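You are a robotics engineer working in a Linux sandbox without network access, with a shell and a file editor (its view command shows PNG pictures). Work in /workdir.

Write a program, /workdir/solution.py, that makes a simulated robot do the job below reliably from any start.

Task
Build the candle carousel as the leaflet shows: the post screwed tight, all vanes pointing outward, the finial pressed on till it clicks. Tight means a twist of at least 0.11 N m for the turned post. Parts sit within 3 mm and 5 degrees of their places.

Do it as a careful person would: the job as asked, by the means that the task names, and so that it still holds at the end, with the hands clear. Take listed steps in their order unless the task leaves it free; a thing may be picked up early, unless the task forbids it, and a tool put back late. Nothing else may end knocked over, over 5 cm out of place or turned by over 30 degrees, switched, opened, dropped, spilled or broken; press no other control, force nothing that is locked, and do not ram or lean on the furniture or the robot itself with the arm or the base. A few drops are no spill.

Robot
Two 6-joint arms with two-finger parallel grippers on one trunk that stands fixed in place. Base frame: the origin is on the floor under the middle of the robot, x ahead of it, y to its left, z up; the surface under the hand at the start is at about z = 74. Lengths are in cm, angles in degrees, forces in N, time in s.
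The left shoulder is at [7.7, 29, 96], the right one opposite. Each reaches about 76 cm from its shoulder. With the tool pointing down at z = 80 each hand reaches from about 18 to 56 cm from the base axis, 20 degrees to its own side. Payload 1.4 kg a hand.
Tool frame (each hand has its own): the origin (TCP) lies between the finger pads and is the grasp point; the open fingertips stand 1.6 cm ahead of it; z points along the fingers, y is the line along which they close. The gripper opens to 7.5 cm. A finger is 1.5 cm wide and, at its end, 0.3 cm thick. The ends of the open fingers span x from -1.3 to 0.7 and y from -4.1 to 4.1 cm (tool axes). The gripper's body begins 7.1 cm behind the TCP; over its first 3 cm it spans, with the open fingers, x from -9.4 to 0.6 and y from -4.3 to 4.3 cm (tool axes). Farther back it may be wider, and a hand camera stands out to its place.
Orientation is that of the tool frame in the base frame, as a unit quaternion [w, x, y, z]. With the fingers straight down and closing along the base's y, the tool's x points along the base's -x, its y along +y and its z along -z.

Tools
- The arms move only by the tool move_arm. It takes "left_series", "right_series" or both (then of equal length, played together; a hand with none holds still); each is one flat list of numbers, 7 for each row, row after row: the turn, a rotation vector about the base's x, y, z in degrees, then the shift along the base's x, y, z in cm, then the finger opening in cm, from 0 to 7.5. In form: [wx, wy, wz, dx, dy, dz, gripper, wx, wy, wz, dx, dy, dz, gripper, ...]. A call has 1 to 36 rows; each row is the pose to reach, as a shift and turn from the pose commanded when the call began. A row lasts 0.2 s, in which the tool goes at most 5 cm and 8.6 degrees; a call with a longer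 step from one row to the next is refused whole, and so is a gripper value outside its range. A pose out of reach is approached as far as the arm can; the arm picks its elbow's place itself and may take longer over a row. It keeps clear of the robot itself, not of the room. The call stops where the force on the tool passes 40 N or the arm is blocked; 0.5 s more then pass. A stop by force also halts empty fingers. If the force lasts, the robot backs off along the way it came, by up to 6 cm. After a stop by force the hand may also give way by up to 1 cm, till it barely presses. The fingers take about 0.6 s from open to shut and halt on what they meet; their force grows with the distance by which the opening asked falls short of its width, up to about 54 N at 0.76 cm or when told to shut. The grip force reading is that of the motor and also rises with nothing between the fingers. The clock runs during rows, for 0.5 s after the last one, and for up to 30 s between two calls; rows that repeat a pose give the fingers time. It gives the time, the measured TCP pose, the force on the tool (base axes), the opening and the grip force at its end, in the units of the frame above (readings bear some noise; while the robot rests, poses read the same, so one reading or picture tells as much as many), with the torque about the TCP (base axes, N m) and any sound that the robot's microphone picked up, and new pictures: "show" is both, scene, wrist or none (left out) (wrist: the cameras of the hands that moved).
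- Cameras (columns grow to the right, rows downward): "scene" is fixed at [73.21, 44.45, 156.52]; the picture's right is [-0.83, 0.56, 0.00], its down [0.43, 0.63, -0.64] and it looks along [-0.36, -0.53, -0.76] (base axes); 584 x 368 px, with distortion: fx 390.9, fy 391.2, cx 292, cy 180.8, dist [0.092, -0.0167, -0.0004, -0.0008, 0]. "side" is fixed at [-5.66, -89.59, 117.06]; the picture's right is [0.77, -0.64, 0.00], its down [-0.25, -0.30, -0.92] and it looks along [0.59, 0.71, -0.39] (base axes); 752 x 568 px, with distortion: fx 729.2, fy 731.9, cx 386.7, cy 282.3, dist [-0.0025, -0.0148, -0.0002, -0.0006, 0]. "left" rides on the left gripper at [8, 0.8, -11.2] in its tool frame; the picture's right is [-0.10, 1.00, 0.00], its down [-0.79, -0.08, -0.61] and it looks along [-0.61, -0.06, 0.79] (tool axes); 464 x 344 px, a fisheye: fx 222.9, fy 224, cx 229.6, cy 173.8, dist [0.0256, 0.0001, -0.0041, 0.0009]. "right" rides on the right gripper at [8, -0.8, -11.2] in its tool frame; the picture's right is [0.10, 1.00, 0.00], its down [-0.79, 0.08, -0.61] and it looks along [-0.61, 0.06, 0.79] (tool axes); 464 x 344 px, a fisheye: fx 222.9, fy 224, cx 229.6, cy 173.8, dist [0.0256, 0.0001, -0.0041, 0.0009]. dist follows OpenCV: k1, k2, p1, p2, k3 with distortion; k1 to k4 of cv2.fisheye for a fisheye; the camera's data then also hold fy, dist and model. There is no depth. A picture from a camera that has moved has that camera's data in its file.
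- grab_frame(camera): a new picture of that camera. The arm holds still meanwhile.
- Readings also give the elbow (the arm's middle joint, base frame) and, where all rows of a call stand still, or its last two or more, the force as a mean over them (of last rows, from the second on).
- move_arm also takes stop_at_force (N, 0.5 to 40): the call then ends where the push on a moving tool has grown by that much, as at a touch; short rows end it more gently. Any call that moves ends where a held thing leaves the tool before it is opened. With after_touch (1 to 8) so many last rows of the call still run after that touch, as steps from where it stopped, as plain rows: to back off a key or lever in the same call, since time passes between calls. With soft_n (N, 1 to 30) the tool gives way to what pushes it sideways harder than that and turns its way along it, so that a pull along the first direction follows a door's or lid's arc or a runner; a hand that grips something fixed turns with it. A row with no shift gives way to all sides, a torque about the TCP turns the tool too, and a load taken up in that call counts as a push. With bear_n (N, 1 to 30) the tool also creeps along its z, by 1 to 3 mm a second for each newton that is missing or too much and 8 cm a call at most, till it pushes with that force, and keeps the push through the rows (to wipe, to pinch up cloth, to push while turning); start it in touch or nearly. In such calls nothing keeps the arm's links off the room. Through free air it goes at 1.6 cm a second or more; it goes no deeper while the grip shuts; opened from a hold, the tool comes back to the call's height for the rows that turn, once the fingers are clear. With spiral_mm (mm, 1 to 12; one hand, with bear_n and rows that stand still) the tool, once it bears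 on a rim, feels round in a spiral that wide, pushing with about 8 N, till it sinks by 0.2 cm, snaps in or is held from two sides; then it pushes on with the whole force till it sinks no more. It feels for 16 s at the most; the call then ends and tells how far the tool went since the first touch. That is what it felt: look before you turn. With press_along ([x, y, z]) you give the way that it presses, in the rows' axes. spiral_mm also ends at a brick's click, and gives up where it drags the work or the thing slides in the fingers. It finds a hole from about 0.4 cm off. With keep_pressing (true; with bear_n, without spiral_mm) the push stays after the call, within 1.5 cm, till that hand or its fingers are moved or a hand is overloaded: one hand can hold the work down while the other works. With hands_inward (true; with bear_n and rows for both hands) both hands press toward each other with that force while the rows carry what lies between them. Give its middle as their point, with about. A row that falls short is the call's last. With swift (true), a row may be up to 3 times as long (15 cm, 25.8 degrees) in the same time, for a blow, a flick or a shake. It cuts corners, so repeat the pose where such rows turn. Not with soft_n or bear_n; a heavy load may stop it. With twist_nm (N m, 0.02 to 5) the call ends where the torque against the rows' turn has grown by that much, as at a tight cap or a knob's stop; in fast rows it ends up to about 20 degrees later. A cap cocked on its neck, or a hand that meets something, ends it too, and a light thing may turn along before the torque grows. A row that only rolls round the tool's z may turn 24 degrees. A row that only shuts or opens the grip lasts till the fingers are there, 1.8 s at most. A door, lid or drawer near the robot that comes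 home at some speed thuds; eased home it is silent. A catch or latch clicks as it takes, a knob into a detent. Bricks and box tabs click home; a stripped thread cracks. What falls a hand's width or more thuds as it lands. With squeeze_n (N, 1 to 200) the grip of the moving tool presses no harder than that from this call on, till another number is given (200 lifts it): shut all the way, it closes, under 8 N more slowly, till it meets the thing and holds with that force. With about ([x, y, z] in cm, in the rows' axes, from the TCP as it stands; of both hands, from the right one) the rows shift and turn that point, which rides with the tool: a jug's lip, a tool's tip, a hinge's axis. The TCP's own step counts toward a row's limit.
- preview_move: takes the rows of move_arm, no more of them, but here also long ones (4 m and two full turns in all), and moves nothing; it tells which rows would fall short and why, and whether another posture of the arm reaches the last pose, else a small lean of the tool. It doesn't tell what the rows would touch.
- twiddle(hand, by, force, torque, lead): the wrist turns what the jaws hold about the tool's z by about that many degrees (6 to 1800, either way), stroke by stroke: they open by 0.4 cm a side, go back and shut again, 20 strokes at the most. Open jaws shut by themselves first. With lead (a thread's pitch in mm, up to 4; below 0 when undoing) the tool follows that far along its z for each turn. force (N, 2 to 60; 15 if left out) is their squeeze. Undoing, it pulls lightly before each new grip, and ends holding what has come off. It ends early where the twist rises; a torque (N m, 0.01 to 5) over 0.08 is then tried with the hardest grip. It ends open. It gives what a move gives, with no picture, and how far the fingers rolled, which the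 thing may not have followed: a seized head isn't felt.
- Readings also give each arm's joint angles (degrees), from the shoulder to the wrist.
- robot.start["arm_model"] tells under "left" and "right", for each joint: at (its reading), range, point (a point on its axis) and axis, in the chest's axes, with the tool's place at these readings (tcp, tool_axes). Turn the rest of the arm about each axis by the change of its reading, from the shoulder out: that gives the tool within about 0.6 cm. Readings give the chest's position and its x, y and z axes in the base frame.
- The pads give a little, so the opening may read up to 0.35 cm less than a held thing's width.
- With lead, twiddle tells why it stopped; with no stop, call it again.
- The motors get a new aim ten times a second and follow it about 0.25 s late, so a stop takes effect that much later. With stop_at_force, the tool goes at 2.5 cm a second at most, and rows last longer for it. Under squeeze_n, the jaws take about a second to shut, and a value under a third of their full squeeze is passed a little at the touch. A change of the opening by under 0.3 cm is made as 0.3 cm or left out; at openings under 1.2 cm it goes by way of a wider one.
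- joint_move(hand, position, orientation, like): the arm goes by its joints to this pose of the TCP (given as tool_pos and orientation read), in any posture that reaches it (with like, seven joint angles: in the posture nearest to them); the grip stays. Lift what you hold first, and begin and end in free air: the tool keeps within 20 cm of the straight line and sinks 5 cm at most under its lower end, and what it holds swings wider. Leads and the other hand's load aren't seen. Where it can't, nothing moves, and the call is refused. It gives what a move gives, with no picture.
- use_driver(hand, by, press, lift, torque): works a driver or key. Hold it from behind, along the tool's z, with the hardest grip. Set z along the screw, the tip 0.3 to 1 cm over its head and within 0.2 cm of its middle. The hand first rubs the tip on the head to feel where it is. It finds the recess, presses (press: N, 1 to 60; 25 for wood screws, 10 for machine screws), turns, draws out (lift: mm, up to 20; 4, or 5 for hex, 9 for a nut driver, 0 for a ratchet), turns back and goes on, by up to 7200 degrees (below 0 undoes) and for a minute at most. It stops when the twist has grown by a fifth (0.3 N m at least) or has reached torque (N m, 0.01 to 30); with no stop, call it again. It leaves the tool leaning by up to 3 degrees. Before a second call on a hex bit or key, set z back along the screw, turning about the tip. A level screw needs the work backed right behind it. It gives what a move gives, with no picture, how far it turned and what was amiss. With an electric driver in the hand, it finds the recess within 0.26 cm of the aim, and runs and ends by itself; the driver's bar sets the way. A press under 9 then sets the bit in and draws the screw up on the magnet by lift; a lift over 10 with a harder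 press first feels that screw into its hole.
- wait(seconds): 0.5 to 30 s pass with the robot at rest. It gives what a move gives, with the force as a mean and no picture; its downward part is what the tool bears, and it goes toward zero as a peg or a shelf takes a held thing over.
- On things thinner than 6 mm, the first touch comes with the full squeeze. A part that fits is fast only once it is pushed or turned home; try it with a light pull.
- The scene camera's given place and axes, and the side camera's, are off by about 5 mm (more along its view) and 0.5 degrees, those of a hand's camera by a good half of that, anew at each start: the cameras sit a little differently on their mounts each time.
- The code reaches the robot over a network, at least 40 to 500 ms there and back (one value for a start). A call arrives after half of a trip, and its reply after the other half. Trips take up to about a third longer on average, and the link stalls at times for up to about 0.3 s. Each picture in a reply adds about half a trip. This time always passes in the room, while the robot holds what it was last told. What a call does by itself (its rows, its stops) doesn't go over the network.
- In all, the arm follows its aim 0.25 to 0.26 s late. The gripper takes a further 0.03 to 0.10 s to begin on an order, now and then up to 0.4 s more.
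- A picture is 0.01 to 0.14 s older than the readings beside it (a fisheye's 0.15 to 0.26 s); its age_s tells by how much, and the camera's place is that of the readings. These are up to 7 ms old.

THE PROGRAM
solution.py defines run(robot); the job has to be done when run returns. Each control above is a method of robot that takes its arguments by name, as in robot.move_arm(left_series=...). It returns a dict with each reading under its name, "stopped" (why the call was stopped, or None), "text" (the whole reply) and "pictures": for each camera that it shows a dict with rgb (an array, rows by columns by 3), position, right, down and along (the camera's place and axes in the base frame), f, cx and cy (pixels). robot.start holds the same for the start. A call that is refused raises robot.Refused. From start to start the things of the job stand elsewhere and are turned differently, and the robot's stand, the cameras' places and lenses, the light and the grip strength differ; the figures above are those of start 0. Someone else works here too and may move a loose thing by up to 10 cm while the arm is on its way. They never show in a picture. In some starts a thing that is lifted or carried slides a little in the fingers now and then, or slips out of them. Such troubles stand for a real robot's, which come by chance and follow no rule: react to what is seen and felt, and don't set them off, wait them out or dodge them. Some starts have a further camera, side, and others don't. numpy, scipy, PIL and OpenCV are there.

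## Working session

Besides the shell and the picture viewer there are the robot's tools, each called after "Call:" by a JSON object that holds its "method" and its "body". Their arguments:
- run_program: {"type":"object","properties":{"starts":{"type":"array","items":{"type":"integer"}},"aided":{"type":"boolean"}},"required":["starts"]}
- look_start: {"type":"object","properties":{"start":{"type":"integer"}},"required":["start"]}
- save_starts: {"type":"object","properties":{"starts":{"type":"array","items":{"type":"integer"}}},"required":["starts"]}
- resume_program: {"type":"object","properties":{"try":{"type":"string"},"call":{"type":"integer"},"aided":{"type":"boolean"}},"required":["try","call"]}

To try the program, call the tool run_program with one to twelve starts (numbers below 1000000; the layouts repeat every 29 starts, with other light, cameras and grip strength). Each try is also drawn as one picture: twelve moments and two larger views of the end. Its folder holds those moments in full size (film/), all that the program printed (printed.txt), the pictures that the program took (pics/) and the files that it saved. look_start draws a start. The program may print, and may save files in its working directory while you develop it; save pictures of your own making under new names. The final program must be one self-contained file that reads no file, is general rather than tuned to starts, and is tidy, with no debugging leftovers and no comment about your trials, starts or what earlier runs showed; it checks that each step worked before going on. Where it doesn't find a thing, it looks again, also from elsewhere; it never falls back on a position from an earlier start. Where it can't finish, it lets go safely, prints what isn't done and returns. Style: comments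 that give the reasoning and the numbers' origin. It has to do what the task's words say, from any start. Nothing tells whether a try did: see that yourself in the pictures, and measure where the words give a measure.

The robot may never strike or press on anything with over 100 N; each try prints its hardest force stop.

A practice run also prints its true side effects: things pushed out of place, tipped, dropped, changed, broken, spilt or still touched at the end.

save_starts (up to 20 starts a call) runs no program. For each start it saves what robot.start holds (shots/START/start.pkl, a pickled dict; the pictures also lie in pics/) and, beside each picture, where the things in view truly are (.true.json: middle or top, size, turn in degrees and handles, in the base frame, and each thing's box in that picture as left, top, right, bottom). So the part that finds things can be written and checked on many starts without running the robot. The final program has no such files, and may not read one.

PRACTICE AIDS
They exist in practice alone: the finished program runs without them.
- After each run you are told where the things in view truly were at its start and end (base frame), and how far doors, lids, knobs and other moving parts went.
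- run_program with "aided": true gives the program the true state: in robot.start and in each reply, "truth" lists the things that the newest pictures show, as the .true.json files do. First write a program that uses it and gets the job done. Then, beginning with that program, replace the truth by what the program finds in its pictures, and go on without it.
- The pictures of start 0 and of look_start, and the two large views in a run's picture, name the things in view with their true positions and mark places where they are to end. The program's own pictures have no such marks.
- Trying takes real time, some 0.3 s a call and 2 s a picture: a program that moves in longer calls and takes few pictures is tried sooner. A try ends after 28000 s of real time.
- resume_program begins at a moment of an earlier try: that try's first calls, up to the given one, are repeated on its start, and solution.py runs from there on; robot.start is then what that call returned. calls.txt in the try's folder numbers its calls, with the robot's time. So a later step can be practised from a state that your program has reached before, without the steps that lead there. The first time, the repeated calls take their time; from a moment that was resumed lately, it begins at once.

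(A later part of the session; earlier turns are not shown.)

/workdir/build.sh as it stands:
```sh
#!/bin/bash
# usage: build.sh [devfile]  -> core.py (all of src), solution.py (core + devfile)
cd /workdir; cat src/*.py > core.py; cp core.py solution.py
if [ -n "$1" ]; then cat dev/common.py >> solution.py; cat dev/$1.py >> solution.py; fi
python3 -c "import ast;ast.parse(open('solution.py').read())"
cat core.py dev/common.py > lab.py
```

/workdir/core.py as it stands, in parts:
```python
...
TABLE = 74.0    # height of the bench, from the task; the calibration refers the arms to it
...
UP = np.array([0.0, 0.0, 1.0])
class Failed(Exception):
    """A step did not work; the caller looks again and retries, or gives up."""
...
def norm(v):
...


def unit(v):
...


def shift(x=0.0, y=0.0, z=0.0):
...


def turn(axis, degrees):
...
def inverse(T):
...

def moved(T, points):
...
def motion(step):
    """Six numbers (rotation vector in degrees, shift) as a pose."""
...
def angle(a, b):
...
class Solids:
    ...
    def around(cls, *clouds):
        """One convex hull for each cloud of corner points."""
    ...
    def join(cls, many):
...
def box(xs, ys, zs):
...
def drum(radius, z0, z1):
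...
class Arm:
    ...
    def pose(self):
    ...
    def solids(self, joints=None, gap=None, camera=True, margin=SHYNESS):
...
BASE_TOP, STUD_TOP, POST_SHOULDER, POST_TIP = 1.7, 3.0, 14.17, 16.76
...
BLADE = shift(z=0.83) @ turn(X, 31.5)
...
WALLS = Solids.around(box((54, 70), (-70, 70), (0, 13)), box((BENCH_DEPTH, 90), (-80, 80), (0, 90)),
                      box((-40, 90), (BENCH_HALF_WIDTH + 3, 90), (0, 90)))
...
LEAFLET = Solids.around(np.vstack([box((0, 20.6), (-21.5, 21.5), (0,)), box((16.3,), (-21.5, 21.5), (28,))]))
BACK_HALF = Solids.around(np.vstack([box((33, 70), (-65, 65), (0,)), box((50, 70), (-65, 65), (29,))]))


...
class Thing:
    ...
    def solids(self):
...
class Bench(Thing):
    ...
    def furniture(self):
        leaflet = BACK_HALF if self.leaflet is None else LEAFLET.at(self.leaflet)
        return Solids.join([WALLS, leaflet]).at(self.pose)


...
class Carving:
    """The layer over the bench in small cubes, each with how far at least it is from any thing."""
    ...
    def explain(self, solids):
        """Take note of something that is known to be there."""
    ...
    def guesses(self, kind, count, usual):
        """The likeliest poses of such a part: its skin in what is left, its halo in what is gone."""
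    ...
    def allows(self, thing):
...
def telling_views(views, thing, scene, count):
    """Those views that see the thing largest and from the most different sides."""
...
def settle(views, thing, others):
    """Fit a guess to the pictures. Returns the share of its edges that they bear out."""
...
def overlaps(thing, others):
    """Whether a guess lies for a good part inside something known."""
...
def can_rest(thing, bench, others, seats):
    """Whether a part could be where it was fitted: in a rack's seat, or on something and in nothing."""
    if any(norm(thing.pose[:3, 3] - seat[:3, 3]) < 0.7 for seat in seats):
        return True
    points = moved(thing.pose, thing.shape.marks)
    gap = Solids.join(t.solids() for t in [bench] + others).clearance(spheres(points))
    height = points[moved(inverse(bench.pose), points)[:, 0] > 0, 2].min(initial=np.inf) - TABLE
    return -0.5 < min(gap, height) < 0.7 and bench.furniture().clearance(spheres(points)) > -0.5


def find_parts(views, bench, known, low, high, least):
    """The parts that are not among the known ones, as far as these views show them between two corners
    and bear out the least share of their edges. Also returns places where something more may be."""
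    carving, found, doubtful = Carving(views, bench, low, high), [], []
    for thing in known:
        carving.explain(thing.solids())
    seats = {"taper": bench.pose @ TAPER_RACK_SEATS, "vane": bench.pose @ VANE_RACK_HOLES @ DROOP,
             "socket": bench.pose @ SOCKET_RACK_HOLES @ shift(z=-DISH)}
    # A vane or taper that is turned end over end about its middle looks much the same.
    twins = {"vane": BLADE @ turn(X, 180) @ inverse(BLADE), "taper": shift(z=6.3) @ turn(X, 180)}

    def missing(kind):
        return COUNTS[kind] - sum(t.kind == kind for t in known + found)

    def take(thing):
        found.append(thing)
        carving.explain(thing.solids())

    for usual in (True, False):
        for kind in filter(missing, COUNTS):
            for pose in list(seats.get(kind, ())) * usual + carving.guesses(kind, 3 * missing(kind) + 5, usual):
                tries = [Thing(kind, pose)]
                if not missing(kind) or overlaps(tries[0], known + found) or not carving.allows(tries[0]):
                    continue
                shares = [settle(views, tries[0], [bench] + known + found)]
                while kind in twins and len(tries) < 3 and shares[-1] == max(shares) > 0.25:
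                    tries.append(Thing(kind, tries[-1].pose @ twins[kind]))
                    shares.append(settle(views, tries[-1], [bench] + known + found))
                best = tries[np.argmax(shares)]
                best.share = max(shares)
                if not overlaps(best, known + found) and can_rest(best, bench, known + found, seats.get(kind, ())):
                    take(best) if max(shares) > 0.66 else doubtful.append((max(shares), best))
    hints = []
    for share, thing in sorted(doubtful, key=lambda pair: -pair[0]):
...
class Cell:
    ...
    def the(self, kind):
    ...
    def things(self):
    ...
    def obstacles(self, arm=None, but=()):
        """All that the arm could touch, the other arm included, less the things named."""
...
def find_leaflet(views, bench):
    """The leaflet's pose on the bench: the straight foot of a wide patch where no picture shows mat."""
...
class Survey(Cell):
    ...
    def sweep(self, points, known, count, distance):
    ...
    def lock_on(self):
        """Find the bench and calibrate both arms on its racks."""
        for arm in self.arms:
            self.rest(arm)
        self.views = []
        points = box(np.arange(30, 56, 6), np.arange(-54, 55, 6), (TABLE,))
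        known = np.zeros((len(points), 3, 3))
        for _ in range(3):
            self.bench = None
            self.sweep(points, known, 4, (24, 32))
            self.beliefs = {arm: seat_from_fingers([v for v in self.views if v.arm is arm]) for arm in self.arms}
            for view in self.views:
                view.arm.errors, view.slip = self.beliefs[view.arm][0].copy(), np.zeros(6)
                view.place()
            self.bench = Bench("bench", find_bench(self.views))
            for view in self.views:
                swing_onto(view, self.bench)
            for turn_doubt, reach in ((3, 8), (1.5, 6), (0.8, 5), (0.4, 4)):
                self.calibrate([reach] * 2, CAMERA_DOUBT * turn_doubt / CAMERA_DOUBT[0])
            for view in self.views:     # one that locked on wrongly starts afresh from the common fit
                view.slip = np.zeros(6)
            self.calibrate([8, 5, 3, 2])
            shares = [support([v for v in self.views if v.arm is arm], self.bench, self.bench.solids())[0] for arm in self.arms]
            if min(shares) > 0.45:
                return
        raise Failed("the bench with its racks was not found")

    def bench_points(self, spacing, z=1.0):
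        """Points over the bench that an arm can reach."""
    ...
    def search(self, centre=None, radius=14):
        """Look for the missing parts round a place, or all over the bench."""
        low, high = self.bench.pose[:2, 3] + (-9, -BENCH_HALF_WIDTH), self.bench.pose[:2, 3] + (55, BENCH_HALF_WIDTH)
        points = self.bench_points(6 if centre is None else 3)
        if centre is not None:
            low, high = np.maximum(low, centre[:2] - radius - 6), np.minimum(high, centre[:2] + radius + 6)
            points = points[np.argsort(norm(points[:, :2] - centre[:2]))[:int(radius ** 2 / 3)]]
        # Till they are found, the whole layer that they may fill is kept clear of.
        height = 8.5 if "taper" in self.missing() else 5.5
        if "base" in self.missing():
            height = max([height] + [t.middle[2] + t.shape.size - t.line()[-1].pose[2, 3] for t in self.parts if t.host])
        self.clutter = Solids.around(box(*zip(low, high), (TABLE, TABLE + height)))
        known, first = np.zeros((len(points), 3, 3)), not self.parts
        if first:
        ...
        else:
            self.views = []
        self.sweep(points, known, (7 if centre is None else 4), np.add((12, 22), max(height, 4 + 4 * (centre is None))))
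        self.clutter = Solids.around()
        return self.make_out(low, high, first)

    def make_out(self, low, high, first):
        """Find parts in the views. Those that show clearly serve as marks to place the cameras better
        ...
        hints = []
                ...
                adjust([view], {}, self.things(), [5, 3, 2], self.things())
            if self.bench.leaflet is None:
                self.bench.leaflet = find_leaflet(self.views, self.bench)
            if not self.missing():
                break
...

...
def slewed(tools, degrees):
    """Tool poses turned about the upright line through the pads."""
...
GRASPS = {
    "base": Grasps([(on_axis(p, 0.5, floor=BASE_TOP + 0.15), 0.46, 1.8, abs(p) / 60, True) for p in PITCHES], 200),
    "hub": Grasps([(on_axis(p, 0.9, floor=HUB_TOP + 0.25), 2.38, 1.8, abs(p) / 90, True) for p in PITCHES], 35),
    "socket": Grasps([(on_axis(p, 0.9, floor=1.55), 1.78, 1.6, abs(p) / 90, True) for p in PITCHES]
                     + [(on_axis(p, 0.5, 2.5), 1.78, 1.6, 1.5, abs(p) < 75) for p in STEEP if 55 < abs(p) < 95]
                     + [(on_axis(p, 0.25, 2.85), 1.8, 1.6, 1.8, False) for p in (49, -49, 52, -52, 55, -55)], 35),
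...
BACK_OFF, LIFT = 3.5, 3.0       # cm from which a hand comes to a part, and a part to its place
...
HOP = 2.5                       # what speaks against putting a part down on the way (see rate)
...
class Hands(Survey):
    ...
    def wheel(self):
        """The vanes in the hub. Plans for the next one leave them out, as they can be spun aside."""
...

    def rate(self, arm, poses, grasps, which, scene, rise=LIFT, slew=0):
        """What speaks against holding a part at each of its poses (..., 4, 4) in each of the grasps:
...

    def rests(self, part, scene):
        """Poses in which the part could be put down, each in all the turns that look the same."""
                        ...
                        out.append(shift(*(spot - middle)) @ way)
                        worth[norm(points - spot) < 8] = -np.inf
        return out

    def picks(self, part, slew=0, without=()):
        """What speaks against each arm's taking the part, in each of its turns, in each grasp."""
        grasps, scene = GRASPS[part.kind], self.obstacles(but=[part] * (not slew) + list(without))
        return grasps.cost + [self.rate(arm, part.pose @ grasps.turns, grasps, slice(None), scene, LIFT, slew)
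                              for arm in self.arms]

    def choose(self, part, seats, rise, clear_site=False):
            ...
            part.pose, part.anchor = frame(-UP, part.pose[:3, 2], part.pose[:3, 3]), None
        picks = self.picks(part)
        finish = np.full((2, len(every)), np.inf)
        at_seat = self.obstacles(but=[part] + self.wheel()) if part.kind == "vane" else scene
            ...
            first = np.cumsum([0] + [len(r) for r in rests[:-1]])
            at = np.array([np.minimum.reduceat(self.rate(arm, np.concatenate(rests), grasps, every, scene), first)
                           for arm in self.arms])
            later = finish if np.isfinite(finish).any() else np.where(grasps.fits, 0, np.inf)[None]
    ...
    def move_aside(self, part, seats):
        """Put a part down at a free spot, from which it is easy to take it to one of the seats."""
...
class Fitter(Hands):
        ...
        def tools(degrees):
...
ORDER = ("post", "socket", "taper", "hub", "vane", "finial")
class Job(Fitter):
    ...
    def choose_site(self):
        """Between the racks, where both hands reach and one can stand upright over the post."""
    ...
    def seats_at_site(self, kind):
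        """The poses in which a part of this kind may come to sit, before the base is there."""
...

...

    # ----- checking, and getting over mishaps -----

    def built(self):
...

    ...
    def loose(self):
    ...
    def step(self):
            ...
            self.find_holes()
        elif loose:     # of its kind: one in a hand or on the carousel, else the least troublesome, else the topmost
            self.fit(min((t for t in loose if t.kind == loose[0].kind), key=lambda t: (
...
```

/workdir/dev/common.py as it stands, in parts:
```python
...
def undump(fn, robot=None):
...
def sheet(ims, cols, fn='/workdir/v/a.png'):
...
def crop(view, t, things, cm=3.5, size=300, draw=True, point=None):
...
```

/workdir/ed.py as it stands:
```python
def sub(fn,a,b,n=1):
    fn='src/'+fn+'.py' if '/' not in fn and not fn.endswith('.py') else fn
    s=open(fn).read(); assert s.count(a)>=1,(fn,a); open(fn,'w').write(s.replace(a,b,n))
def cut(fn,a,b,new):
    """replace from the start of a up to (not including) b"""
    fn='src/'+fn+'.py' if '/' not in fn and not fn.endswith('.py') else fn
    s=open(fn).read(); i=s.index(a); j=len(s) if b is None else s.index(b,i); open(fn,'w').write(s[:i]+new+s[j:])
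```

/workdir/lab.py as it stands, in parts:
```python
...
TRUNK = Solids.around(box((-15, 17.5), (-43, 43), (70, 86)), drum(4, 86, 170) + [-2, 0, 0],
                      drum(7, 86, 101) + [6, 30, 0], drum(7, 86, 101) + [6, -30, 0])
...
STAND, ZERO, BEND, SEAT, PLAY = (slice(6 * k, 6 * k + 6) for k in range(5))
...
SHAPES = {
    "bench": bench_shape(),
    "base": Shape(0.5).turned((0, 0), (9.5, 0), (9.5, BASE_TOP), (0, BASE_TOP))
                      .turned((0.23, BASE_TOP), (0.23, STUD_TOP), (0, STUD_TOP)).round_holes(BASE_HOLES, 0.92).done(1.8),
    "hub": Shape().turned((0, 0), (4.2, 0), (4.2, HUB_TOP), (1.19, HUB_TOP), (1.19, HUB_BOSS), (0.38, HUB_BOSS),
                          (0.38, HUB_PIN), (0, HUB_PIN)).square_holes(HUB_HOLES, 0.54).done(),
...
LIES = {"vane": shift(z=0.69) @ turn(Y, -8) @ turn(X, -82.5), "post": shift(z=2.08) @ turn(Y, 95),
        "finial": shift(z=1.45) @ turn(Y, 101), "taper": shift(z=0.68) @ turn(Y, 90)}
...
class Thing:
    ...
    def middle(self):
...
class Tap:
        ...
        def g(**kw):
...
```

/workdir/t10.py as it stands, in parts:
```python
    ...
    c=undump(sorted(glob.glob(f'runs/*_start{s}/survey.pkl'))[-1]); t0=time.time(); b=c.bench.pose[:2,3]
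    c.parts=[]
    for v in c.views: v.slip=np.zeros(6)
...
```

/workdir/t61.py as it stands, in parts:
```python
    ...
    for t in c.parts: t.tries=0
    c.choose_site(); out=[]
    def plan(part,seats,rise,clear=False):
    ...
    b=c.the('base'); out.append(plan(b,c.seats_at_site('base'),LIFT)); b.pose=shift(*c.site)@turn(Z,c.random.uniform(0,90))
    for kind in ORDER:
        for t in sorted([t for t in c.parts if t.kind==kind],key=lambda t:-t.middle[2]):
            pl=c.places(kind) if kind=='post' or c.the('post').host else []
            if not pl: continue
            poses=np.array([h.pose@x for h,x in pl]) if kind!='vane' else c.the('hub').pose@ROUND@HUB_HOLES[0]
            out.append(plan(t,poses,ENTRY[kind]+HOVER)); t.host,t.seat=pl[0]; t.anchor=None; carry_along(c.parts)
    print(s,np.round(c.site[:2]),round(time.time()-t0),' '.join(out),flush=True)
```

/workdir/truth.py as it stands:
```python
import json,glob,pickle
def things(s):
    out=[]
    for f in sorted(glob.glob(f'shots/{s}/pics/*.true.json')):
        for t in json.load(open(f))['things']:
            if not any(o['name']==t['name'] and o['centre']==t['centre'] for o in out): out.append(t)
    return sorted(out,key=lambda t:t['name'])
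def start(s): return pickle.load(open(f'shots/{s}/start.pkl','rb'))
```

```bash
cd /workdir && cat > /tmp/e.py <<'E'
from ed import *
sub('40_shapes','''BACK_HALF = Solids.around(np.vstack([box((33, 70), (-65, 65), (0,)), box((50, 70), (-65, 65), (29,))]))
''','')
sub('40_shapes','''        leaflet = BACK_HALF if self.leaflet is None else LEAFLET.at(self.leaflet)
        return Solids.join([WALLS, leaflet]).at(self.pose)''','''        return Solids.join([WALLS, LEAFLET.at(self.leaflet)]).at(self.pose)''')
sub('70_survey','''            if self.bench.leaflet is None:
                self.bench.leaflet = find_leaflet(self.views, self.bench)
''','')
sub('70_survey','''            if min(shares) > 0.45:
                return
        raise Failed''','''            if min(shares) > 0.45:
                self.bench.leaflet = find_leaflet(self.views, self.bench)
                return
        self.bench = None
        raise Failed''')
sub('80_hands','''    def rate(self, arm, poses''','''    def wheel_to_come(self, part):
        """The space that the vanes will fill by the time that this part is wanted."""
        clouds = [drum(11.8, 17.2, 19.8) + self.site] * (part.kind in ("vane", "finial"))
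        return Solids.around(*clouds)

    def rate(self, arm, poses''')
sub('80_hands','''    def picks(self, part, slew=0, without=()):
        """What speaks against each arm's taking the part, in each of its turns, in each grasp."""
        grasps, scene = GRASPS[part.kind], self.obstacles(but=[part] * (not slew) + list(without))
''','''    def picks(self, part, slew=0, without=(), more=()):
        """What speaks against each arm's taking the part, in each of its turns, in each grasp."""
        grasps, scene = GRASPS[part.kind], Solids.join([self.obstacles(but=[part] * (not slew) + list(without)), *more])
''')
sub('80_hands','''        picks = self.picks(part)
        finish =''','''        if part.anchor is None:     # far things are often seen a little too low
            part.pose = shift(z=max(-self.bench.height_of(part), 0)) @ part.pose
        picks = self.picks(part)
        finish =''')
sub('80_hands','''            at = np.array([np.minimum.reduceat(self.rate(arm, np.concatenate(rests), grasps, every, scene), first)
''','''            crowded = Solids.join([scene] + [self.wheel_to_come(part)] * (clear_site or bool(self.wheel())))
            at = np.array([np.minimum.reduceat(self.rate(arm, np.concatenate(rests), grasps, every, crowded), first)
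''')
sub('40_shapes','''        return Solids.join([WALLS, LEAFLET.at(self.leaflet)]).at(self.pose)''','''        return Solids.join([WALLS, LEAFLET.at(self.leaflet)]).at(self.pose)

    def height_of(self, thing):
        """How high a thing's lowest point is over the bench top; what hangs over the edge doesn't count."""
        points = moved(inverse(self.pose) @ thing.pose, thing.shape.points)
        return points[points[:, 0] > 0, 2].min(initial=np.inf)''')
sub('55_search','''    height = points[moved(inverse(bench.pose), points)[:, 0] > 0, 2].min(initial=np.inf) - TABLE
    return -0.5 < min(gap, height) < 0.7 and''','''    return -0.5 < min(gap, bench.height_of(thing)) < 0.7 and''')
sub('90_job','''    # ----- checking, and getting over mishaps -----
''','''    def hemmed_in(self):
        """The loose parts that would be hard to get at under the vanes."""
        near = [t for t in self.loose() if t.in_hand is None and t.tries < 3 and norm((t.middle - self.site)[:2]) < 32]
        return [t for t in near if self.picks(t, more=[self.wheel_to_come(t)]).min() > self.picks(t).min() + HOP]

    # ----- checking, and getting over mishaps -----
''')
sub('90_job','''        elif loose:     # of its kind''','''        elif loose and loose[0].kind == "vane" and not self.wheel() and (hemmed_in := self.hemmed_in()):
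            self.move_aside(hemmed_in[0], self.seats_at_site(hemmed_in[0].kind))
        elif loose:     # of its kind''')
E
python /tmp/e.py
cat >> dev/common.py <<'E'
Thing.height_of = Bench.height_of; Thing.leaflet = shift(42, -22)
E
./build.sh full
sed -i 's/^    c.parts=\[\]$/    c.parts=[]; c.bench.leaflet=find_leaflet(c.views[:8],c.bench)/' t10.py
python - <<'E'
s=open('t61.py').read()
s=s.replace("    for kind in ORDER:\n","""    for kind in ORDER:
        if kind=='vane':
            for _ in range(8):
                h=c.hemmed_in()
                if not h: break
                out.append('HEM'+plan(h[0],c.seats_at_site(h[0].kind),LIFT,True)); h[0].tries+='BLOCK' in out[-1]
""")
open('t61.py','w').write(s)
E
export OMP_NUM_THREADS=1; (python t10.py 4 5 8 9 10 11 0 > /tmp/a.txt 2>&1 &) ; python t10.py 13 15 16 2 6 7 1 3; sleep 20; cat /tmp/a.txt
```

```text
13 18 t 59 pos0.65t95 soc0.57 van0.49 
15 18 t 28 pos0.60t95 
16 18 t 26 pos0.68t95 
2 18 t 49 pos0.66t89 
6 18 t 17 pos0.68t94 
7 18 t 23 pos0.65t95 
1 18 t 18 pos0.72t95 soc0.63!d0.1t0/6 
3 18 t 37 van0.62!d1.7t83/82 pos0.66t95 MISSING wooden vane[44.6, -57.9, 75.3] 
4 18 t 36 pos0.64t88 soc0.60!d0.1t0/6 
5 18 t 23 pos0.66t95 
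8 18 t 28 pos0.70t94 
9 18 t 15 pos0.67t95 
10 18 t 43 pos0.71t95 soc0.55 
11 17 t 60 van0.56 [[32.0, 24.0, 75.0], [32.0, 25.0, 75.0], [36.0, 24.0, 76.0]]
0 18 t 40 pos0.64t95 
```

```bash
cd /workdir && cat > t68.py <<'E'
from t10 import *
ims=[]
for a in sys.argv[1:]:
    s,x,y,r=a.split(','); s=int(s); c=undump(f'v/det{s}.pkl')
    p=np.r_[float(x),float(y),75.5] if x!='post' else c.the('post').middle
    t=Thing('finial',shift(*p)); vs=telling_views(c.views,t,Solids.around(),6); print(s,p,c.bench.pose[:2,3])
    row=[crop(v,c.bench,c.things(),float(r),230,'all',p) for v in vs]; ims+=row+[row[0]*0]*(6-len(row))
sheet(ims,6)
E
export OMP_NUM_THREADS=1; python t68.py 3,44.6,-57.9,7 11,33,24,12 2,post,0,11 4,post,0,11
```

```text
3 [ 44.6 -57.9  75.5] [30.49  0.05]
11 [33.  24.  75.5] [ 30.02 -11.05]
2 [50.37 13.02 76.04] [25.06 -6.03]
4 [34.62 14.02 75.3 ] [30.3   4.27]
```

View /workdir/v/a.png

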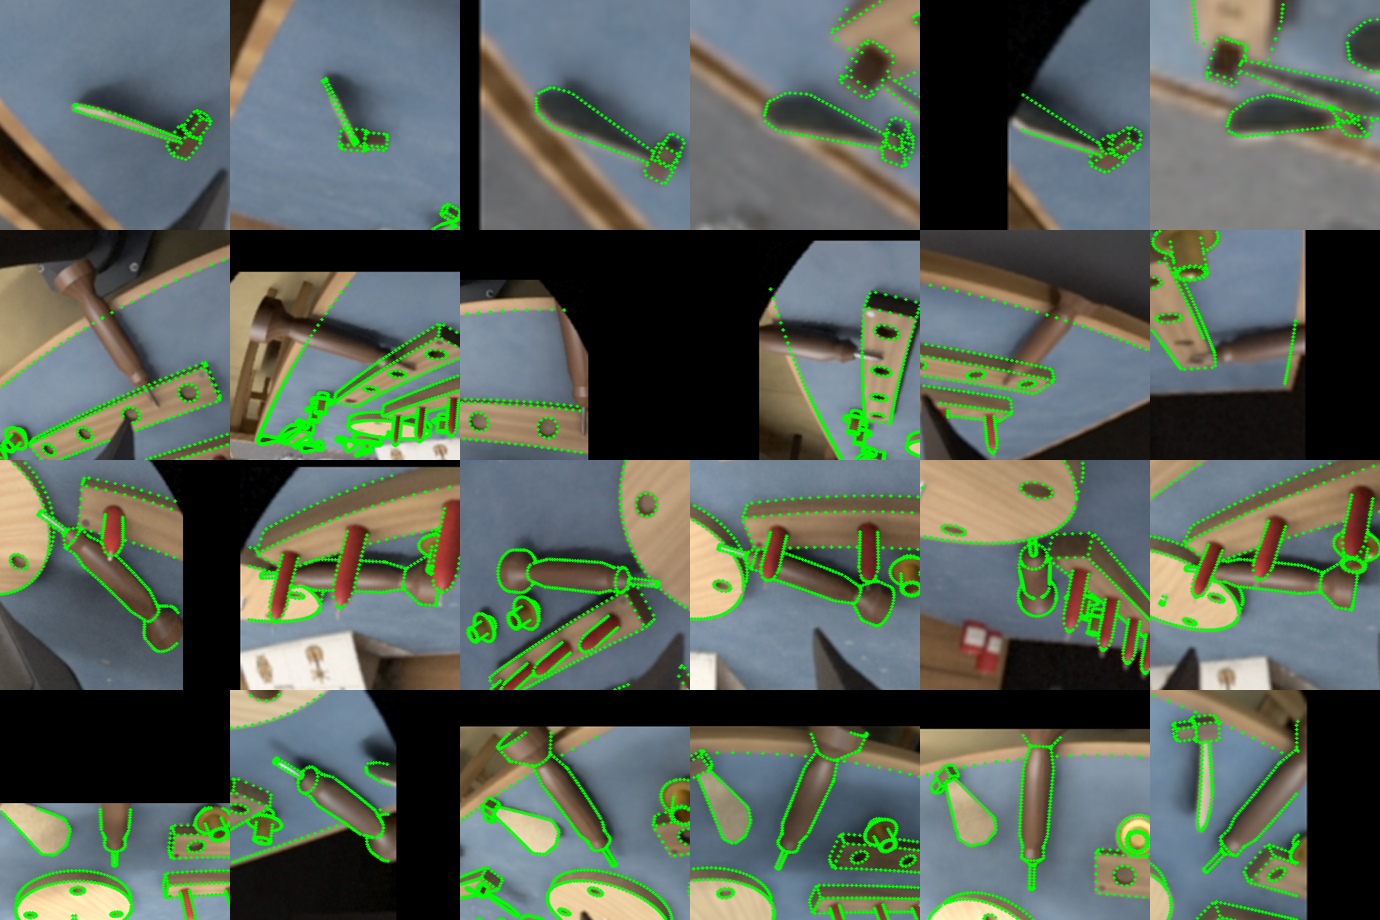

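```bash
cd /workdir && cat > tt.py <<'E'
from t10 import *
c=undump('v/det11.pkl'); b=c.bench.pose[:2,3]
car=Carving(c.views,c.bench,b+(-9,-64),b+(55,64))
for t in c.parts: car.explain(t.solids())
ims=[]
for usual in (True,False):
  for T in car.guesses('post',8,usual):
    t=Thing('post',T); print(t.middle,round(t.tilt),t.pose[:3,2],overlaps(t,c.parts),car.allows(t),end=' ')
    sh=settle(c.views,t,c.things()); print('->',round(sh,2),t.middle,round(t.tilt),t.pose[:3,2],can_rest(t,c.bench,c.parts,()),round(c.bench.height_of(t),2))
    if sh>.3 and len(ims)<18:
        vs=telling_views(c.views,t,c.bench.solids(),6); row=[crop(v,t,c.things()+[t],12,230,True) for v in vs]; ims+=row+[row[0]*0]*(6-len(row))
sheet(ims,6)
E
export OMP_NUM_THREADS=1; python tt.py
```

```text
[31.82 24.15 75.4 ] 95 [-0.99 -0.09 -0.09] False True -> 0.41 [31.78 24.14 75.36] 95 [-0.99 -0.12 -0.09] False -0.13
[37.42 25.35 75.4 ] 95 [ 0.98  0.17 -0.09] False True -> 0.2 [37.16 25.09 75.47] 95 [ 0.99  0.12 -0.09] True -0.1
[31.82 24.55 75.4 ] 95 [-0.99  0.09 -0.09] False True -> 0.27 [31.81 24.29 75.2 ] 99 [-0.99 -0.02 -0.16] True -0.42
[37.82 24.55 75.4 ] 95 [ 1.    0.   -0.09] False True -> 0.23 [37.35 24.44 75.34] 94 [ 1.    0.01 -0.06] False -0.31
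[32.62 24.15 75.4 ] 95 [-0.94 -0.34 -0.09] False True -> 0.26 [32.97 24.77 75.21] 94 [-0.95 -0.31 -0.08] False -0.34
[33.82 24.15 75.4 ] 95 [-0.98 -0.17 -0.09] False True -> 0.34 [33.36 24.26 75.16] 93 [-0.99 -0.16 -0.04] False -0.61
[32.22 25.35 75.4 ] 95 [-0.98  0.17 -0.09] False True -> 0.19 [32.37 24.68 74.11] 95 [-0.99  0.1  -0.1 ] False -1.45
[36.22 25.35 75.4 ] 95 [ 0.94  0.34 -0.09] False True -> 0.2 [36.28 24.78 74.81] 95 [ 0.95  0.31 -0.08] False -0.74
[37.02 24.95 76.2 ] 90 [0.98 0.17 0.  ] False True -> 0.16 [37.02 24.74 75.57] 90 [ 0.98  0.18 -0.  ] False -0.48
[37.42 24.55 76.2 ] 85 [1.   0.   0.09] False True -> 0.15 [37.35 23.9  75.9 ] 89 [ 1.   -0.06  0.02] True -0.32
[34.62 24.55 76.2 ] 95 [-1.    0.   -0.09] False True -> 0.22 [34.68 23.94 75.67] 95 [-0.99  0.04 -0.09] False 0.1
[33.02 24.15 75.8 ] 90 [-0.98 -0.17  0.  ] False True -> 0.29 [33.42 24.49 74.85] 90 [-0.99 -0.16  0.01] False -1.29
[33.42 24.55 75.8 ] 90 [-1.  0.  0.] False True -> 0.26 [33.44 24.57 75.37] 89 [-1.   -0.07  0.01] False -0.81
[36.62 24.95 76.6 ] 80 [0.98 0.09 0.17] False True -> 0.13 [36.2  24.23 76.33] 79 [0.98 0.09 0.19] False -0.89
[35.02 24.55 75.8 ] 90 [-0.98 -0.17  0.  ] False True -> 0.27 [34.83 24.54 75.47] 91 [-0.98 -0.19 -0.02] False -0.49
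[31.82 24.55 75.8 ] 90 [-1.  0.  0.] False True -> 0.37 [31.94 24.05 75.27] 93 [-1.   -0.08 -0.05] True -0.46
```

```bash
cd /workdir && cat > /tmp/e.py <<'E'
from ed import *
sub('55_search','''    # A vane or taper that is turned end over end about its middle looks much the same.
    twins = {"vane": BLADE @ turn(X, 180) @ inverse(BLADE), "taper": shift(z=6.3) @ turn(X, 180)}''','''    # A blade turned over, or a taper or post turned end over end, looks much the same.
    twins = {"vane": BLADE @ turn(X, 180) @ inverse(BLADE), "taper": shift(z=6.3) @ turn(X, 180),
             "post": shift(z=POST_TIP) @ turn(X, 180)}''')
sub('55_search','''shares[-1] == max(shares) > 0.25:''','''shares[-1] == max(shares) > 0.25 and shares[-1] < 0.8:''')
E
python /tmp/e.py; ./build.sh full; export OMP_NUM_THREADS=1; (python t61.py 15 6 13 10 > /tmp/a.txt 2>&1 &) ; python t10.py 11; python t61.py 11 5 2; sleep 60; cat /tmp/a.txt
```

```text
11 18 t 49 pos0.63t86 van0.57 
11 [40. -6.] 33 socR~ socL~ basR posLR socL socL socR socLR tapL tapL tapL tapL hubR vanLLL vanRR vanRRR vanRR vanRR vanR finRR
15 [40. -6.] 34 vanR~ basL posLLR socR socR socL socR tapL tapL tapL tapL hubR HEMvanR~ HEMvanR~ HEMfinR~ vanR vanRR vanR vanR vanRR vanRR finR
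6 [41. -7.] 29 vanR~ basR posLLR socR socL socR socL tapL tapL tapR tapR hubR HEMvanR~ vanR(15)R vanRR vanR vanR vanR vanRR finRR
13 [36.  2.] 28 finR~ socL~ basL posLL socL socL socL socL tapL tapL tapL tapL hubR HEMvanR~ vanR vanR vanR vanRR vanRR vanRR finR
10 [ 43. -10.] 30 vanR~ basR posLRR socL socL socL socLR tapL tapL tapL tapL hubR vanR vanRR vanR vanRR vanRR vanRR finRTraceback (most recent call last):
  File "/workdir/t61.py", line 21, in <module>
    if t.kind!='base' and norm((moved(t.pose,t.shape.marks)-c.site)[:,:2]).min()<12: out.append(plan(t,c.seats_at_site(t.kind),LIFT,True))
                                                                                                ~~~~^^^^^^^^^^^^^^^^^^^^^^^^^^^^^^^^^^^^^
  File "/workdir/t61.py", line 13, in plan
    try: (arm,g,tw,slew),rest=c.choose(part,seats,rise,clear)
                              ~~~~~~~~^^^^^^^^^^^^^^^^^^^^^^^
  File "/workdir/lab.py", line 1847, in choose
    at = np.array([np.minimum.reduceat(self.rate(arm, np.concatenate(rests), grasps, every, crowded), first)
                                                      ~~~~~~~~~~~~~~^^^^^^^
ValueError: need at least one array to concatenate
```

```bash
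cd /workdir && cat > tt.py <<'E'
from t10 import *
c=undump('v/det5.pkl'); c.__class__=Job; c.choose_site(); print(c.site,c.bench.pose[:3,3],c.bench.leaflet[:3,3], len(c.clutter.balls))
for t in c.parts:
    t.tries=0
    print(t.kind,t.middle,round(t.tilt),len(c.rests(t,c.obstacles(but=[t]))))
E
export OMP_NUM_THREADS=1; python tt.py
```

```text
[40.7  -6.51 74.  ] [ 30.74 -10.62  74.  ] [ 45.5 -18.5   0. ] 1
base [ 42.96 -12.58  75.51] 0 0
hub [60.77  4.93 76.38] 0 0
post [66.64 27.24 75.42] 95 0
taper [50.37  7.54 77.95] 0 0
taper [50.29 14.76 77.94] 0 0
taper [50.21 21.99 77.95] 0 0
taper [50.13 29.21 77.94] 0 0
socket [57.74 -4.18 75.63] 0 0
socket [34.82  8.99 75.63] 0 0
socket [48.79 37.79 75.63] 0 0
finial [ 55.9  -30.54  75.  ] 103 0
vane [ 45.65 -36.67  76.34] 3 0
vane [ 45.6  -31.46  76.34] 3 0
vane [ 65.44 -16.51  75.18] 81 0
vane [ 34.98 -45.59  75.21] 83 0
socket [47.84  1.08 75.69] 1 0
vane [ 51.55 -54.29  75.3 ] 82 0
vane [ 71.23 -35.03  75.06] 80 0
```

```bash
cd /workdir && cat > /tmp/e.py <<'E'
from ed import *
sub('70_survey','''        self.sweep(points, known, (7 if centre is None else 4), np.add((12, 22), max(height, 4 + 4 * (centre is None))))
        self.clutter = Solids.around()
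''','''        try:
            self.sweep(points, known, (7 if centre is None else 4), np.add((12, 22), max(height, 4 + 4 * (centre is None))))
        finally:
            self.clutter = Solids.around()
''')
sub('80_hands','''                        worth[norm(points - spot) < 8] = -np.inf
        return out''','''                        worth[norm(points - spot) < 8] = -np.inf
        if not out:
            raise Failed(f"there is no free spot for the {part.kind}")
        return out''')
E
python /tmp/e.py; ./build.sh full; sed -i 's/c.choose_site(); out=\[\]/c.clutter=Solids.around(); c.choose_site(); out=[]/' t61.py; export OMP_NUM_THREADS=1; (python t61.py 4 3 8 > /tmp/a.txt 2>&1 &) ; python t61.py 5 2 1; sleep 10; cat /tmp/a.txt
```

```text
5 [41. -7.] 30 socL~ basR posLLR socL socR socL socL tapL tapL tapR tapL hubL vanR vanR vanRR vanRRR vanRR vanRR finRR
2 [36. -2.] 28 vanR~ socL~ basR posRR socL socL socL socL tapL tapL tapL tapL hubR vanRR vanR vanRR vanR vanRR vanRR finR
1 [37.  1.] 36 posL~ socL~ finR~ vanR~ vanR~ basL posLR socL socL socL socL tapL tapL tapL tapL hubR vanR vanRR vanR vanR vanL vanR finR
4 [40.  6.] 25 vanR~ posL~ basL posL socL socL socL socL tapL tapL tapL tapL hubR vanL vanRR vanRR vanRR vanRR vanR finRR
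3 [40.  5.] 30 vanL~ socL~ basR posLLL socL socL socL socL tapL tapL tapL tapL hubR vanR vanR vanL vanR vanRR vanRR finRR
8 [42.  8.] 24 hubR~ socL~ vanL~ basL posLL socL socL socL socL tapL tapL tapL tapL hubR vanR vanR vanLL vanL van BLOCKED[ 62. -14.] vanRR finRR
```

```bash
cd /workdir && cat > tt.py <<'E'
from t10 import *
c=undump('v/blk8vane.pkl'); t=c.current; print(t.middle,t.pose[:3,0],c.site)
for slew in (0,15,-15,30,-30,45,-45):
    print(slew,[np.isfinite(c.picks(t,slew,w)).sum((1,2)).tolist() for w in ([],c.wheel(),c.loose(),c.parts)])
print([(p.kind,np.round(p.middle,1).tolist()) for p in c.loose()])
E
export OMP_NUM_THREADS=1; python tt.py
```

```text
[ 61.88 -13.94  75.28] [-0.93  0.34  0.13] [41.69  7.79 74.  ]
0 [[0, 0], [0, 0], [0, 0], [0, 0]]
15 [[0, 0], [0, 0], [0, 0], [1, 0]]
-15 [[0, 0], [0, 0], [0, 0], [1, 0]]
30 [[0, 0], [0, 0], [0, 0], [0, 0]]
-30 [[0, 0], [0, 0], [0, 0], [0, 0]]
45 [[0, 0], [0, 0], [0, 0], [0, 0]]
-45 [[0, 0], [0, 0], [0, 1], [0, 1]]
[('vane', [61.9, -13.9, 75.3]), ('vane', [56.1, -32.6, 75.1]), ('finial', [57.8, -45.8, 75.0])]
```

```bash
cd /workdir && cat src/75_grasps.py; cat t53.py
```

```text
# ---------------------------------------------------------------------------------------------
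# Ways to hold each part: tool poses in the part's frame.
# ---------------------------------------------------------------------------------------------

FINGERTIP = FINGER[0][0]
ROUND = turn(Z, np.arange(0, 360, 15))


class Grasps:
    """For each grasp: the tool's pose, the width between the pads, how much wider the fingers open
    for it, what speaks against it, and whether the part can be fitted in it or only moved."""

    def __init__(self, rows, squeeze, turns=ROUND):
        self.poses, self.width, self.slack, self.cost, self.fits = (np.array(column) for column in zip(*rows))
        self.squeeze, self.turns = squeeze, turns
        self.opening = self.width + self.slack

    def opening_for(self, which, slew):
        """Askew, the part is wider, and the fingers' own width of some 2 cm adds to that."""
        slew = np.radians(abs(slew))
        return np.minimum(self.opening[which] / np.cos(slew) + 2 * np.tan(slew), 7.5)


def slewed(tools, degrees):
    """Tool poses turned about the upright line through the pads."""
    if not degrees:
        return tools
    pads = shift(*np.moveaxis((tools @ shift(z=1))[..., :3, 3], -1, 0))
    return pads @ turn(Z, degrees) @ inverse(pads) @ tools


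def pinch(point, closing, approach, past):
    """The tool's pose with its fingertips so far past a point."""
    return frame(np.cross(closing, approach), approach, np.array(point, float)) @ shift(z=past - FINGERTIP)


def on_axis(pitch, past, height=0.0, floor=None):
    """A grasp of something round, leaning from its axis; with a floor, just above that."""
    T = pinch(height * UP, np.eye(3)[Y], turn(Y, pitch)[:3, :3] @ -UP, past)
    if floor is None:
        return T
    tips = moved(T, FINGER_POINTS[:, :3])
    return shift(z=floor - tips[np.abs(tips[:, 0]) < 4.2, 2].min()) @ T


def vane_grasps():
    """Its block is held by either pair of sides. Lying, it offers only the pair across the blade's
    root, where the fingertips must stop at the blade. To move it, its ends or its blade will do."""
    rows, shape = [], SHAPES["vane"]
    face = box((0,), np.linspace(-0.55, 0.55, 8), np.linspace(0.05, 1.67, 12))
    blade = Solids.around(shape.clouds[2])
    wheel = Solids.join([SHAPES["hub"].solids] + [shape.solids.at(T) for T in HUB_HOLES[1:]]).at(inverse(HUB_HOLES[0]))

    def fits(T, opening):       # whether it could go in as the last one, between five others
        return wheel.clearance(carried(T @ shift(z=[0, -1, -2]), hand_spheres(opening))).min() > 0.1

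    for sign in (1, -1):
        closing = sign * np.eye(3)
        for pitch in range(-45, 46, 15):
            T = pinch((-0.1, 0, 1.05), closing[Y], turn(Y, pitch)[:3, :3] @ -UP, 0.45)
            if blade.clearance(carried(T, hand_spheres(1.2))) > 0:
                rows.append((T, 1.18, 1.2, 0.002 * abs(pitch), fits(T, 2.4)))
        for lean in range(10, 81, 10):
            tries = []
            for across, past in zip(*grid(np.arange(-0.6, 0.7, 0.1), np.arange(-0.9, 0.5, 0.05))):
                T = pinch((0, 0, 0.83), closing[X], turn(X, lean)[:3, :3] @ -UP, past) @ shift(x=across)
                x, _, z = moved(inverse(T), face).T
                covered = (z < FINGERTIP) & (x < FINGER_FRONT) & (x > -0.7 - 0.85 * (FINGERTIP - z))
                if hand_solids(2.0).clearance(carried(inverse(T), spheres(BLADE_ROOT))) > 0.1:
                    tries.append((covered.mean(), T))
            covered, T = max(tries, key=lambda pair: pair[0])
            rows.append((T, 1.38, 1.1, 1.5 - 3 * covered, fits(T, 2.5)))
        for lean in range(0, 360, 15):
            T = pinch((0, 0, 0.15), closing[Z], turn(Z, lean)[:3, :3] @ np.eye(3)[Y], 0.25)
            rows.append((T, 3.15, 1.6, 0.6, False))
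        for lean in range(0, 360, 20):
            T = BLADE @ pinch((5.2, 0, 0), closing[Z], turn(Z, lean)[:3, :3] @ np.eye(3)[Y], 0.3)
            if np.cos(np.radians(lean + 90)) < 0.8:
                rows.append((T, 0.2, 1.4, 1.2, False))
    return Grasps(rows, 30, np.eye(4)[None])


BLADE_ROOT = moved(BLADE, box((1.05, 1.2), np.linspace(-0.75, 0.75, 9), (-0.1, 0.1)))
PITCHES = (0, 12, -12, 24, -24, 34, -34, 43, -43, 50, -50, 56, -56)
STEEP = tuple(sign * pitch for pitch in range(30, 151, 10) for sign in (1, -1))
FLAT = tuple(sign * pitch for pitch in (40, 46, 52, 128, 134, 140) for sign in (1, -1))     # to reach far
GRASPS = {
    "base": Grasps([(on_axis(p, 0.5, floor=BASE_TOP + 0.15), 0.46, 1.8, abs(p) / 60, True) for p in PITCHES], 200),
    "hub": Grasps([(on_axis(p, 0.9, floor=HUB_TOP + 0.25), 2.38, 1.8, abs(p) / 90, True) for p in PITCHES], 35),
    "socket": Grasps([(on_axis(p, 0.9, floor=1.55), 1.78, 1.6, abs(p) / 90, True) for p in PITCHES]
                     + [(on_axis(p, 0.5, 2.5), 1.78, 1.6, 1.5, abs(p) < 75) for p in STEEP if 55 < abs(p) < 95]
                     + [(on_axis(p, 0.25, 2.85), 1.8, 1.6, 1.8, False) for p in (49, -49, 52, -52, 55, -55)], 35),
    "taper": Grasps([(on_axis(p, 1.3, 4.4), 1.36, 1.6, abs(p) / 90, True) for p in PITCHES]
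                    + [(on_axis(p, 0.3, 4.0), 1.36, 1.6, 1.5, abs(p) < 75) for p in STEEP], 25),
    # The post is screwed on from above, with the palm just clear of its pin.
    "post": Grasps([(on_axis(0, FINGERTIP, 11.5), 2.6, 1.6, 0, True)]
                   + [(on_axis(p, 0.8, h), 2.62, 1.8, abs(h - 7) / 8, False) for p in STEEP for h in (6, 8, 10)]
                   + [(on_axis(p, 0.6, 0.8), 4.18, 1.6, 1.6, False) for p in FLAT]
                   + [(on_axis(p, 0.3, 12.8), 2.1, 1.6, 1.6, False) for p in FLAT], 200),
    "finial": Grasps([(on_axis(p, 0.6, 1.2), 2.24, 1.6, abs(p) / 90, abs(p) < 85) for p in (0, 15, -15) + STEEP], 200),
    "vane": vane_grasps(),
}
# The hub is spun by the pin on its top, lightly, so that the pads slip before the carousel lifts.
PIN_GRASPS = Grasps([(on_axis(p, 0.5, floor=HUB_BOSS + 0.33), 0.76, 2.0, abs(p) / 90, False) for p in PITCHES], 10)
from lab import *
c=undump('runs/031_start3/f98.pkl'); arm=c.arms[0]; arm.fix=np.eye(4); arm.errors[STAND]=0
scene=TRUNK
for kind in sys.argv[1:]:
    g=GRASPS[kind]; every=np.arange(len(g.cost))
    yaws=np.arange(0,360,15) if kind in LIES else [0]
    out=[]
    for yaw in yaws:
        pose=turn(Z,yaw)@LIES[kind] if kind in LIES else np.eye(4)
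        mid=moved(pose,SHAPES[kind].middle[None])[0]*(1,1,0)
        best=0
        for r in range(75,50,-1):
            P=shift(6+r,30,TABLE)@shift(*-mid)@pose
            if np.isfinite(c.rate(arm,P@g.turns,g,every,scene)).any(): best=r; break
        out.append(best)
    print(kind,out,flush=True)
```

```bash
cd /workdir && cat > tt.py <<'E'
from lab import *
c=undump('runs/031_start3/f98.pkl'); arm=c.arms[0]; arm.fix=np.eye(4); arm.errors[STAND]=0
def reach(g,slews):
    every=np.arange(len(g.cost)); out=[]; which=[]
    for yaw in np.arange(0,360,15):
        pose=turn(Z,yaw)@LIES['vane']; mid=moved(pose,SHAPES['vane'].middle[None])[0]*(1,1,0); best=0; w=None
        for r in range(75,50,-1):
            P=shift(6+r,30,TABLE)@shift(*-mid)@pose
            f=[np.isfinite(c.rate(arm,P@g.turns,g,every,Solids.join([TRUNK]+[SHAPES['vane'].solids.at(P)]*(s!=0)),LIFT,s))[0] for s in slews]
            if np.any(f): best=r; w=np.argwhere(f)[0]; break
        out.append(best); which.append(f'{slews[w[0]]}/{g.width[w[1]]}')
    print(out); print(' '.join(which))
if __name__=='__main__':
    reach(GRASPS['vane'],(0,)); reach(GRASPS['vane'],(0,15,-15,30,-30,45,-45))
E
export OMP_NUM_THREADS=1; python tt.py
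```

```text
[66, 62, 64, 66, 66, 65, 64, 61, 58, 57, 64, 68, 72, 74, 74, 73, 71, 69, 69, 70, 72, 72, 71, 69]
0/0.2 0/1.38 0/1.38 0/1.38 0/1.38 0/1.38 0/1.38 0/1.38 0/1.38 0/0.2 0/0.2 0/0.2 0/0.2 0/0.2 0/0.2 0/0.2 0/0.2 0/0.2 0/0.2 0/0.2 0/0.2 0/0.2 0/0.2 0/0.2
[66, 66, 67, 67, 66, 65, 64, 61, 58, 57, 64, 68, 72, 74, 74, 73, 71, 69, 69, 70, 72, 72, 71, 69]
0/0.2 30/1.38 30/1.38 15/1.38 0/1.38 0/1.38 0/1.38 0/1.38 0/1.38 0/0.2 0/0.2 0/0.2 0/0.2 0/0.2 0/0.2 0/0.2 0/0.2 0/0.2 0/0.2 0/0.2 0/0.2 0/0.2 0/0.2 0/0.2
```

```bash
cd /workdir && cat > /tmp/e.py <<'E'
from ed import *
sub('75_grasps','''        """Askew, the part is wider, and the fingers' own width of some 2 cm adds to that."""
        slew = np.radians(abs(slew))
        return np.minimum(self.opening[which] / np.cos(slew) + 2 * np.tan(slew), 7.5)''','''        """Askew, the part is wider, and the fingers' own width of some 2 cm adds to that."""
        slew, blade = np.radians(abs(slew)), self.width[which] < 0.3
        return np.minimum((self.opening[which] + 2.4 * blade * (slew > 0)) / np.cos(slew) + 2 * np.tan(slew), 7.5)''')
sub('75_grasps','''    """Tool poses turned about the upright line through the pads."""
    if not degrees:
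        return tools
    pads = shift(*np.moveaxis((tools @ shift(z=1))[..., :3, 3], -1, 0))
    return pads @ turn(Z, degrees) @ inverse(pads) @ tools''','''    """Tool poses turned about the pads: so that they close level, and then about the upright."""
    if not degrees:
        return tools
    pads, closing = shift(*np.moveaxis((tools @ shift(z=1))[..., :3, 3], -1, 0)), tools[..., :3, 1]
    level = unit(np.cross(UP, closing)) * (90 - angle(closing, UP))[..., None]
    level = motion(np.c_[level.reshape(-1, 3), 0 * level.reshape(-1, 3)]).reshape(tools.shape)
    return pads @ turn(Z, degrees) @ level @ inverse(pads) @ tools''')
E
python /tmp/e.py; ./build.sh full; export OMP_NUM_THREADS=1; python - <<'E'
from tt import *
T=turn(X,30)@turn(Y,150); print(slewed(T,1e-6)[:3,1], slewed(T[None],15).shape)
reach(GRASPS['vane'],(0,15,-15,30,-30,45,-45))
E
```

```text
[-0.  1.  0.] (1, 4, 4)
[68, 69, 70, 70, 70, 69, 67, 69, 70, 71, 71, 71, 72, 74, 74, 73, 71, 69, 69, 70, 72, 72, 71, 69]
15/3.15 -15/3.15 45/1.38 30/1.38 30/1.38 15/1.38 15/1.38 45/0.2 45/0.2 30/0.2 15/0.2 15/0.2 0/0.2 0/0.2 0/0.2 0/0.2 0/0.2 0/0.2 0/0.2 0/0.2 0/0.2 0/0.2 0/0.2 0/0.2
```

```bash
cd /workdir && export OMP_NUM_THREADS=1; python t61.py 8; ./build.sh full
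```

```text
8 [42.  8.] 24 hubR~ socL~ vanL~ basL posLL socL socL socL socL tapL tapL tapL tapL hubR vanR vanR vanLL vanL vanR(-15)R vanRR finRR
```

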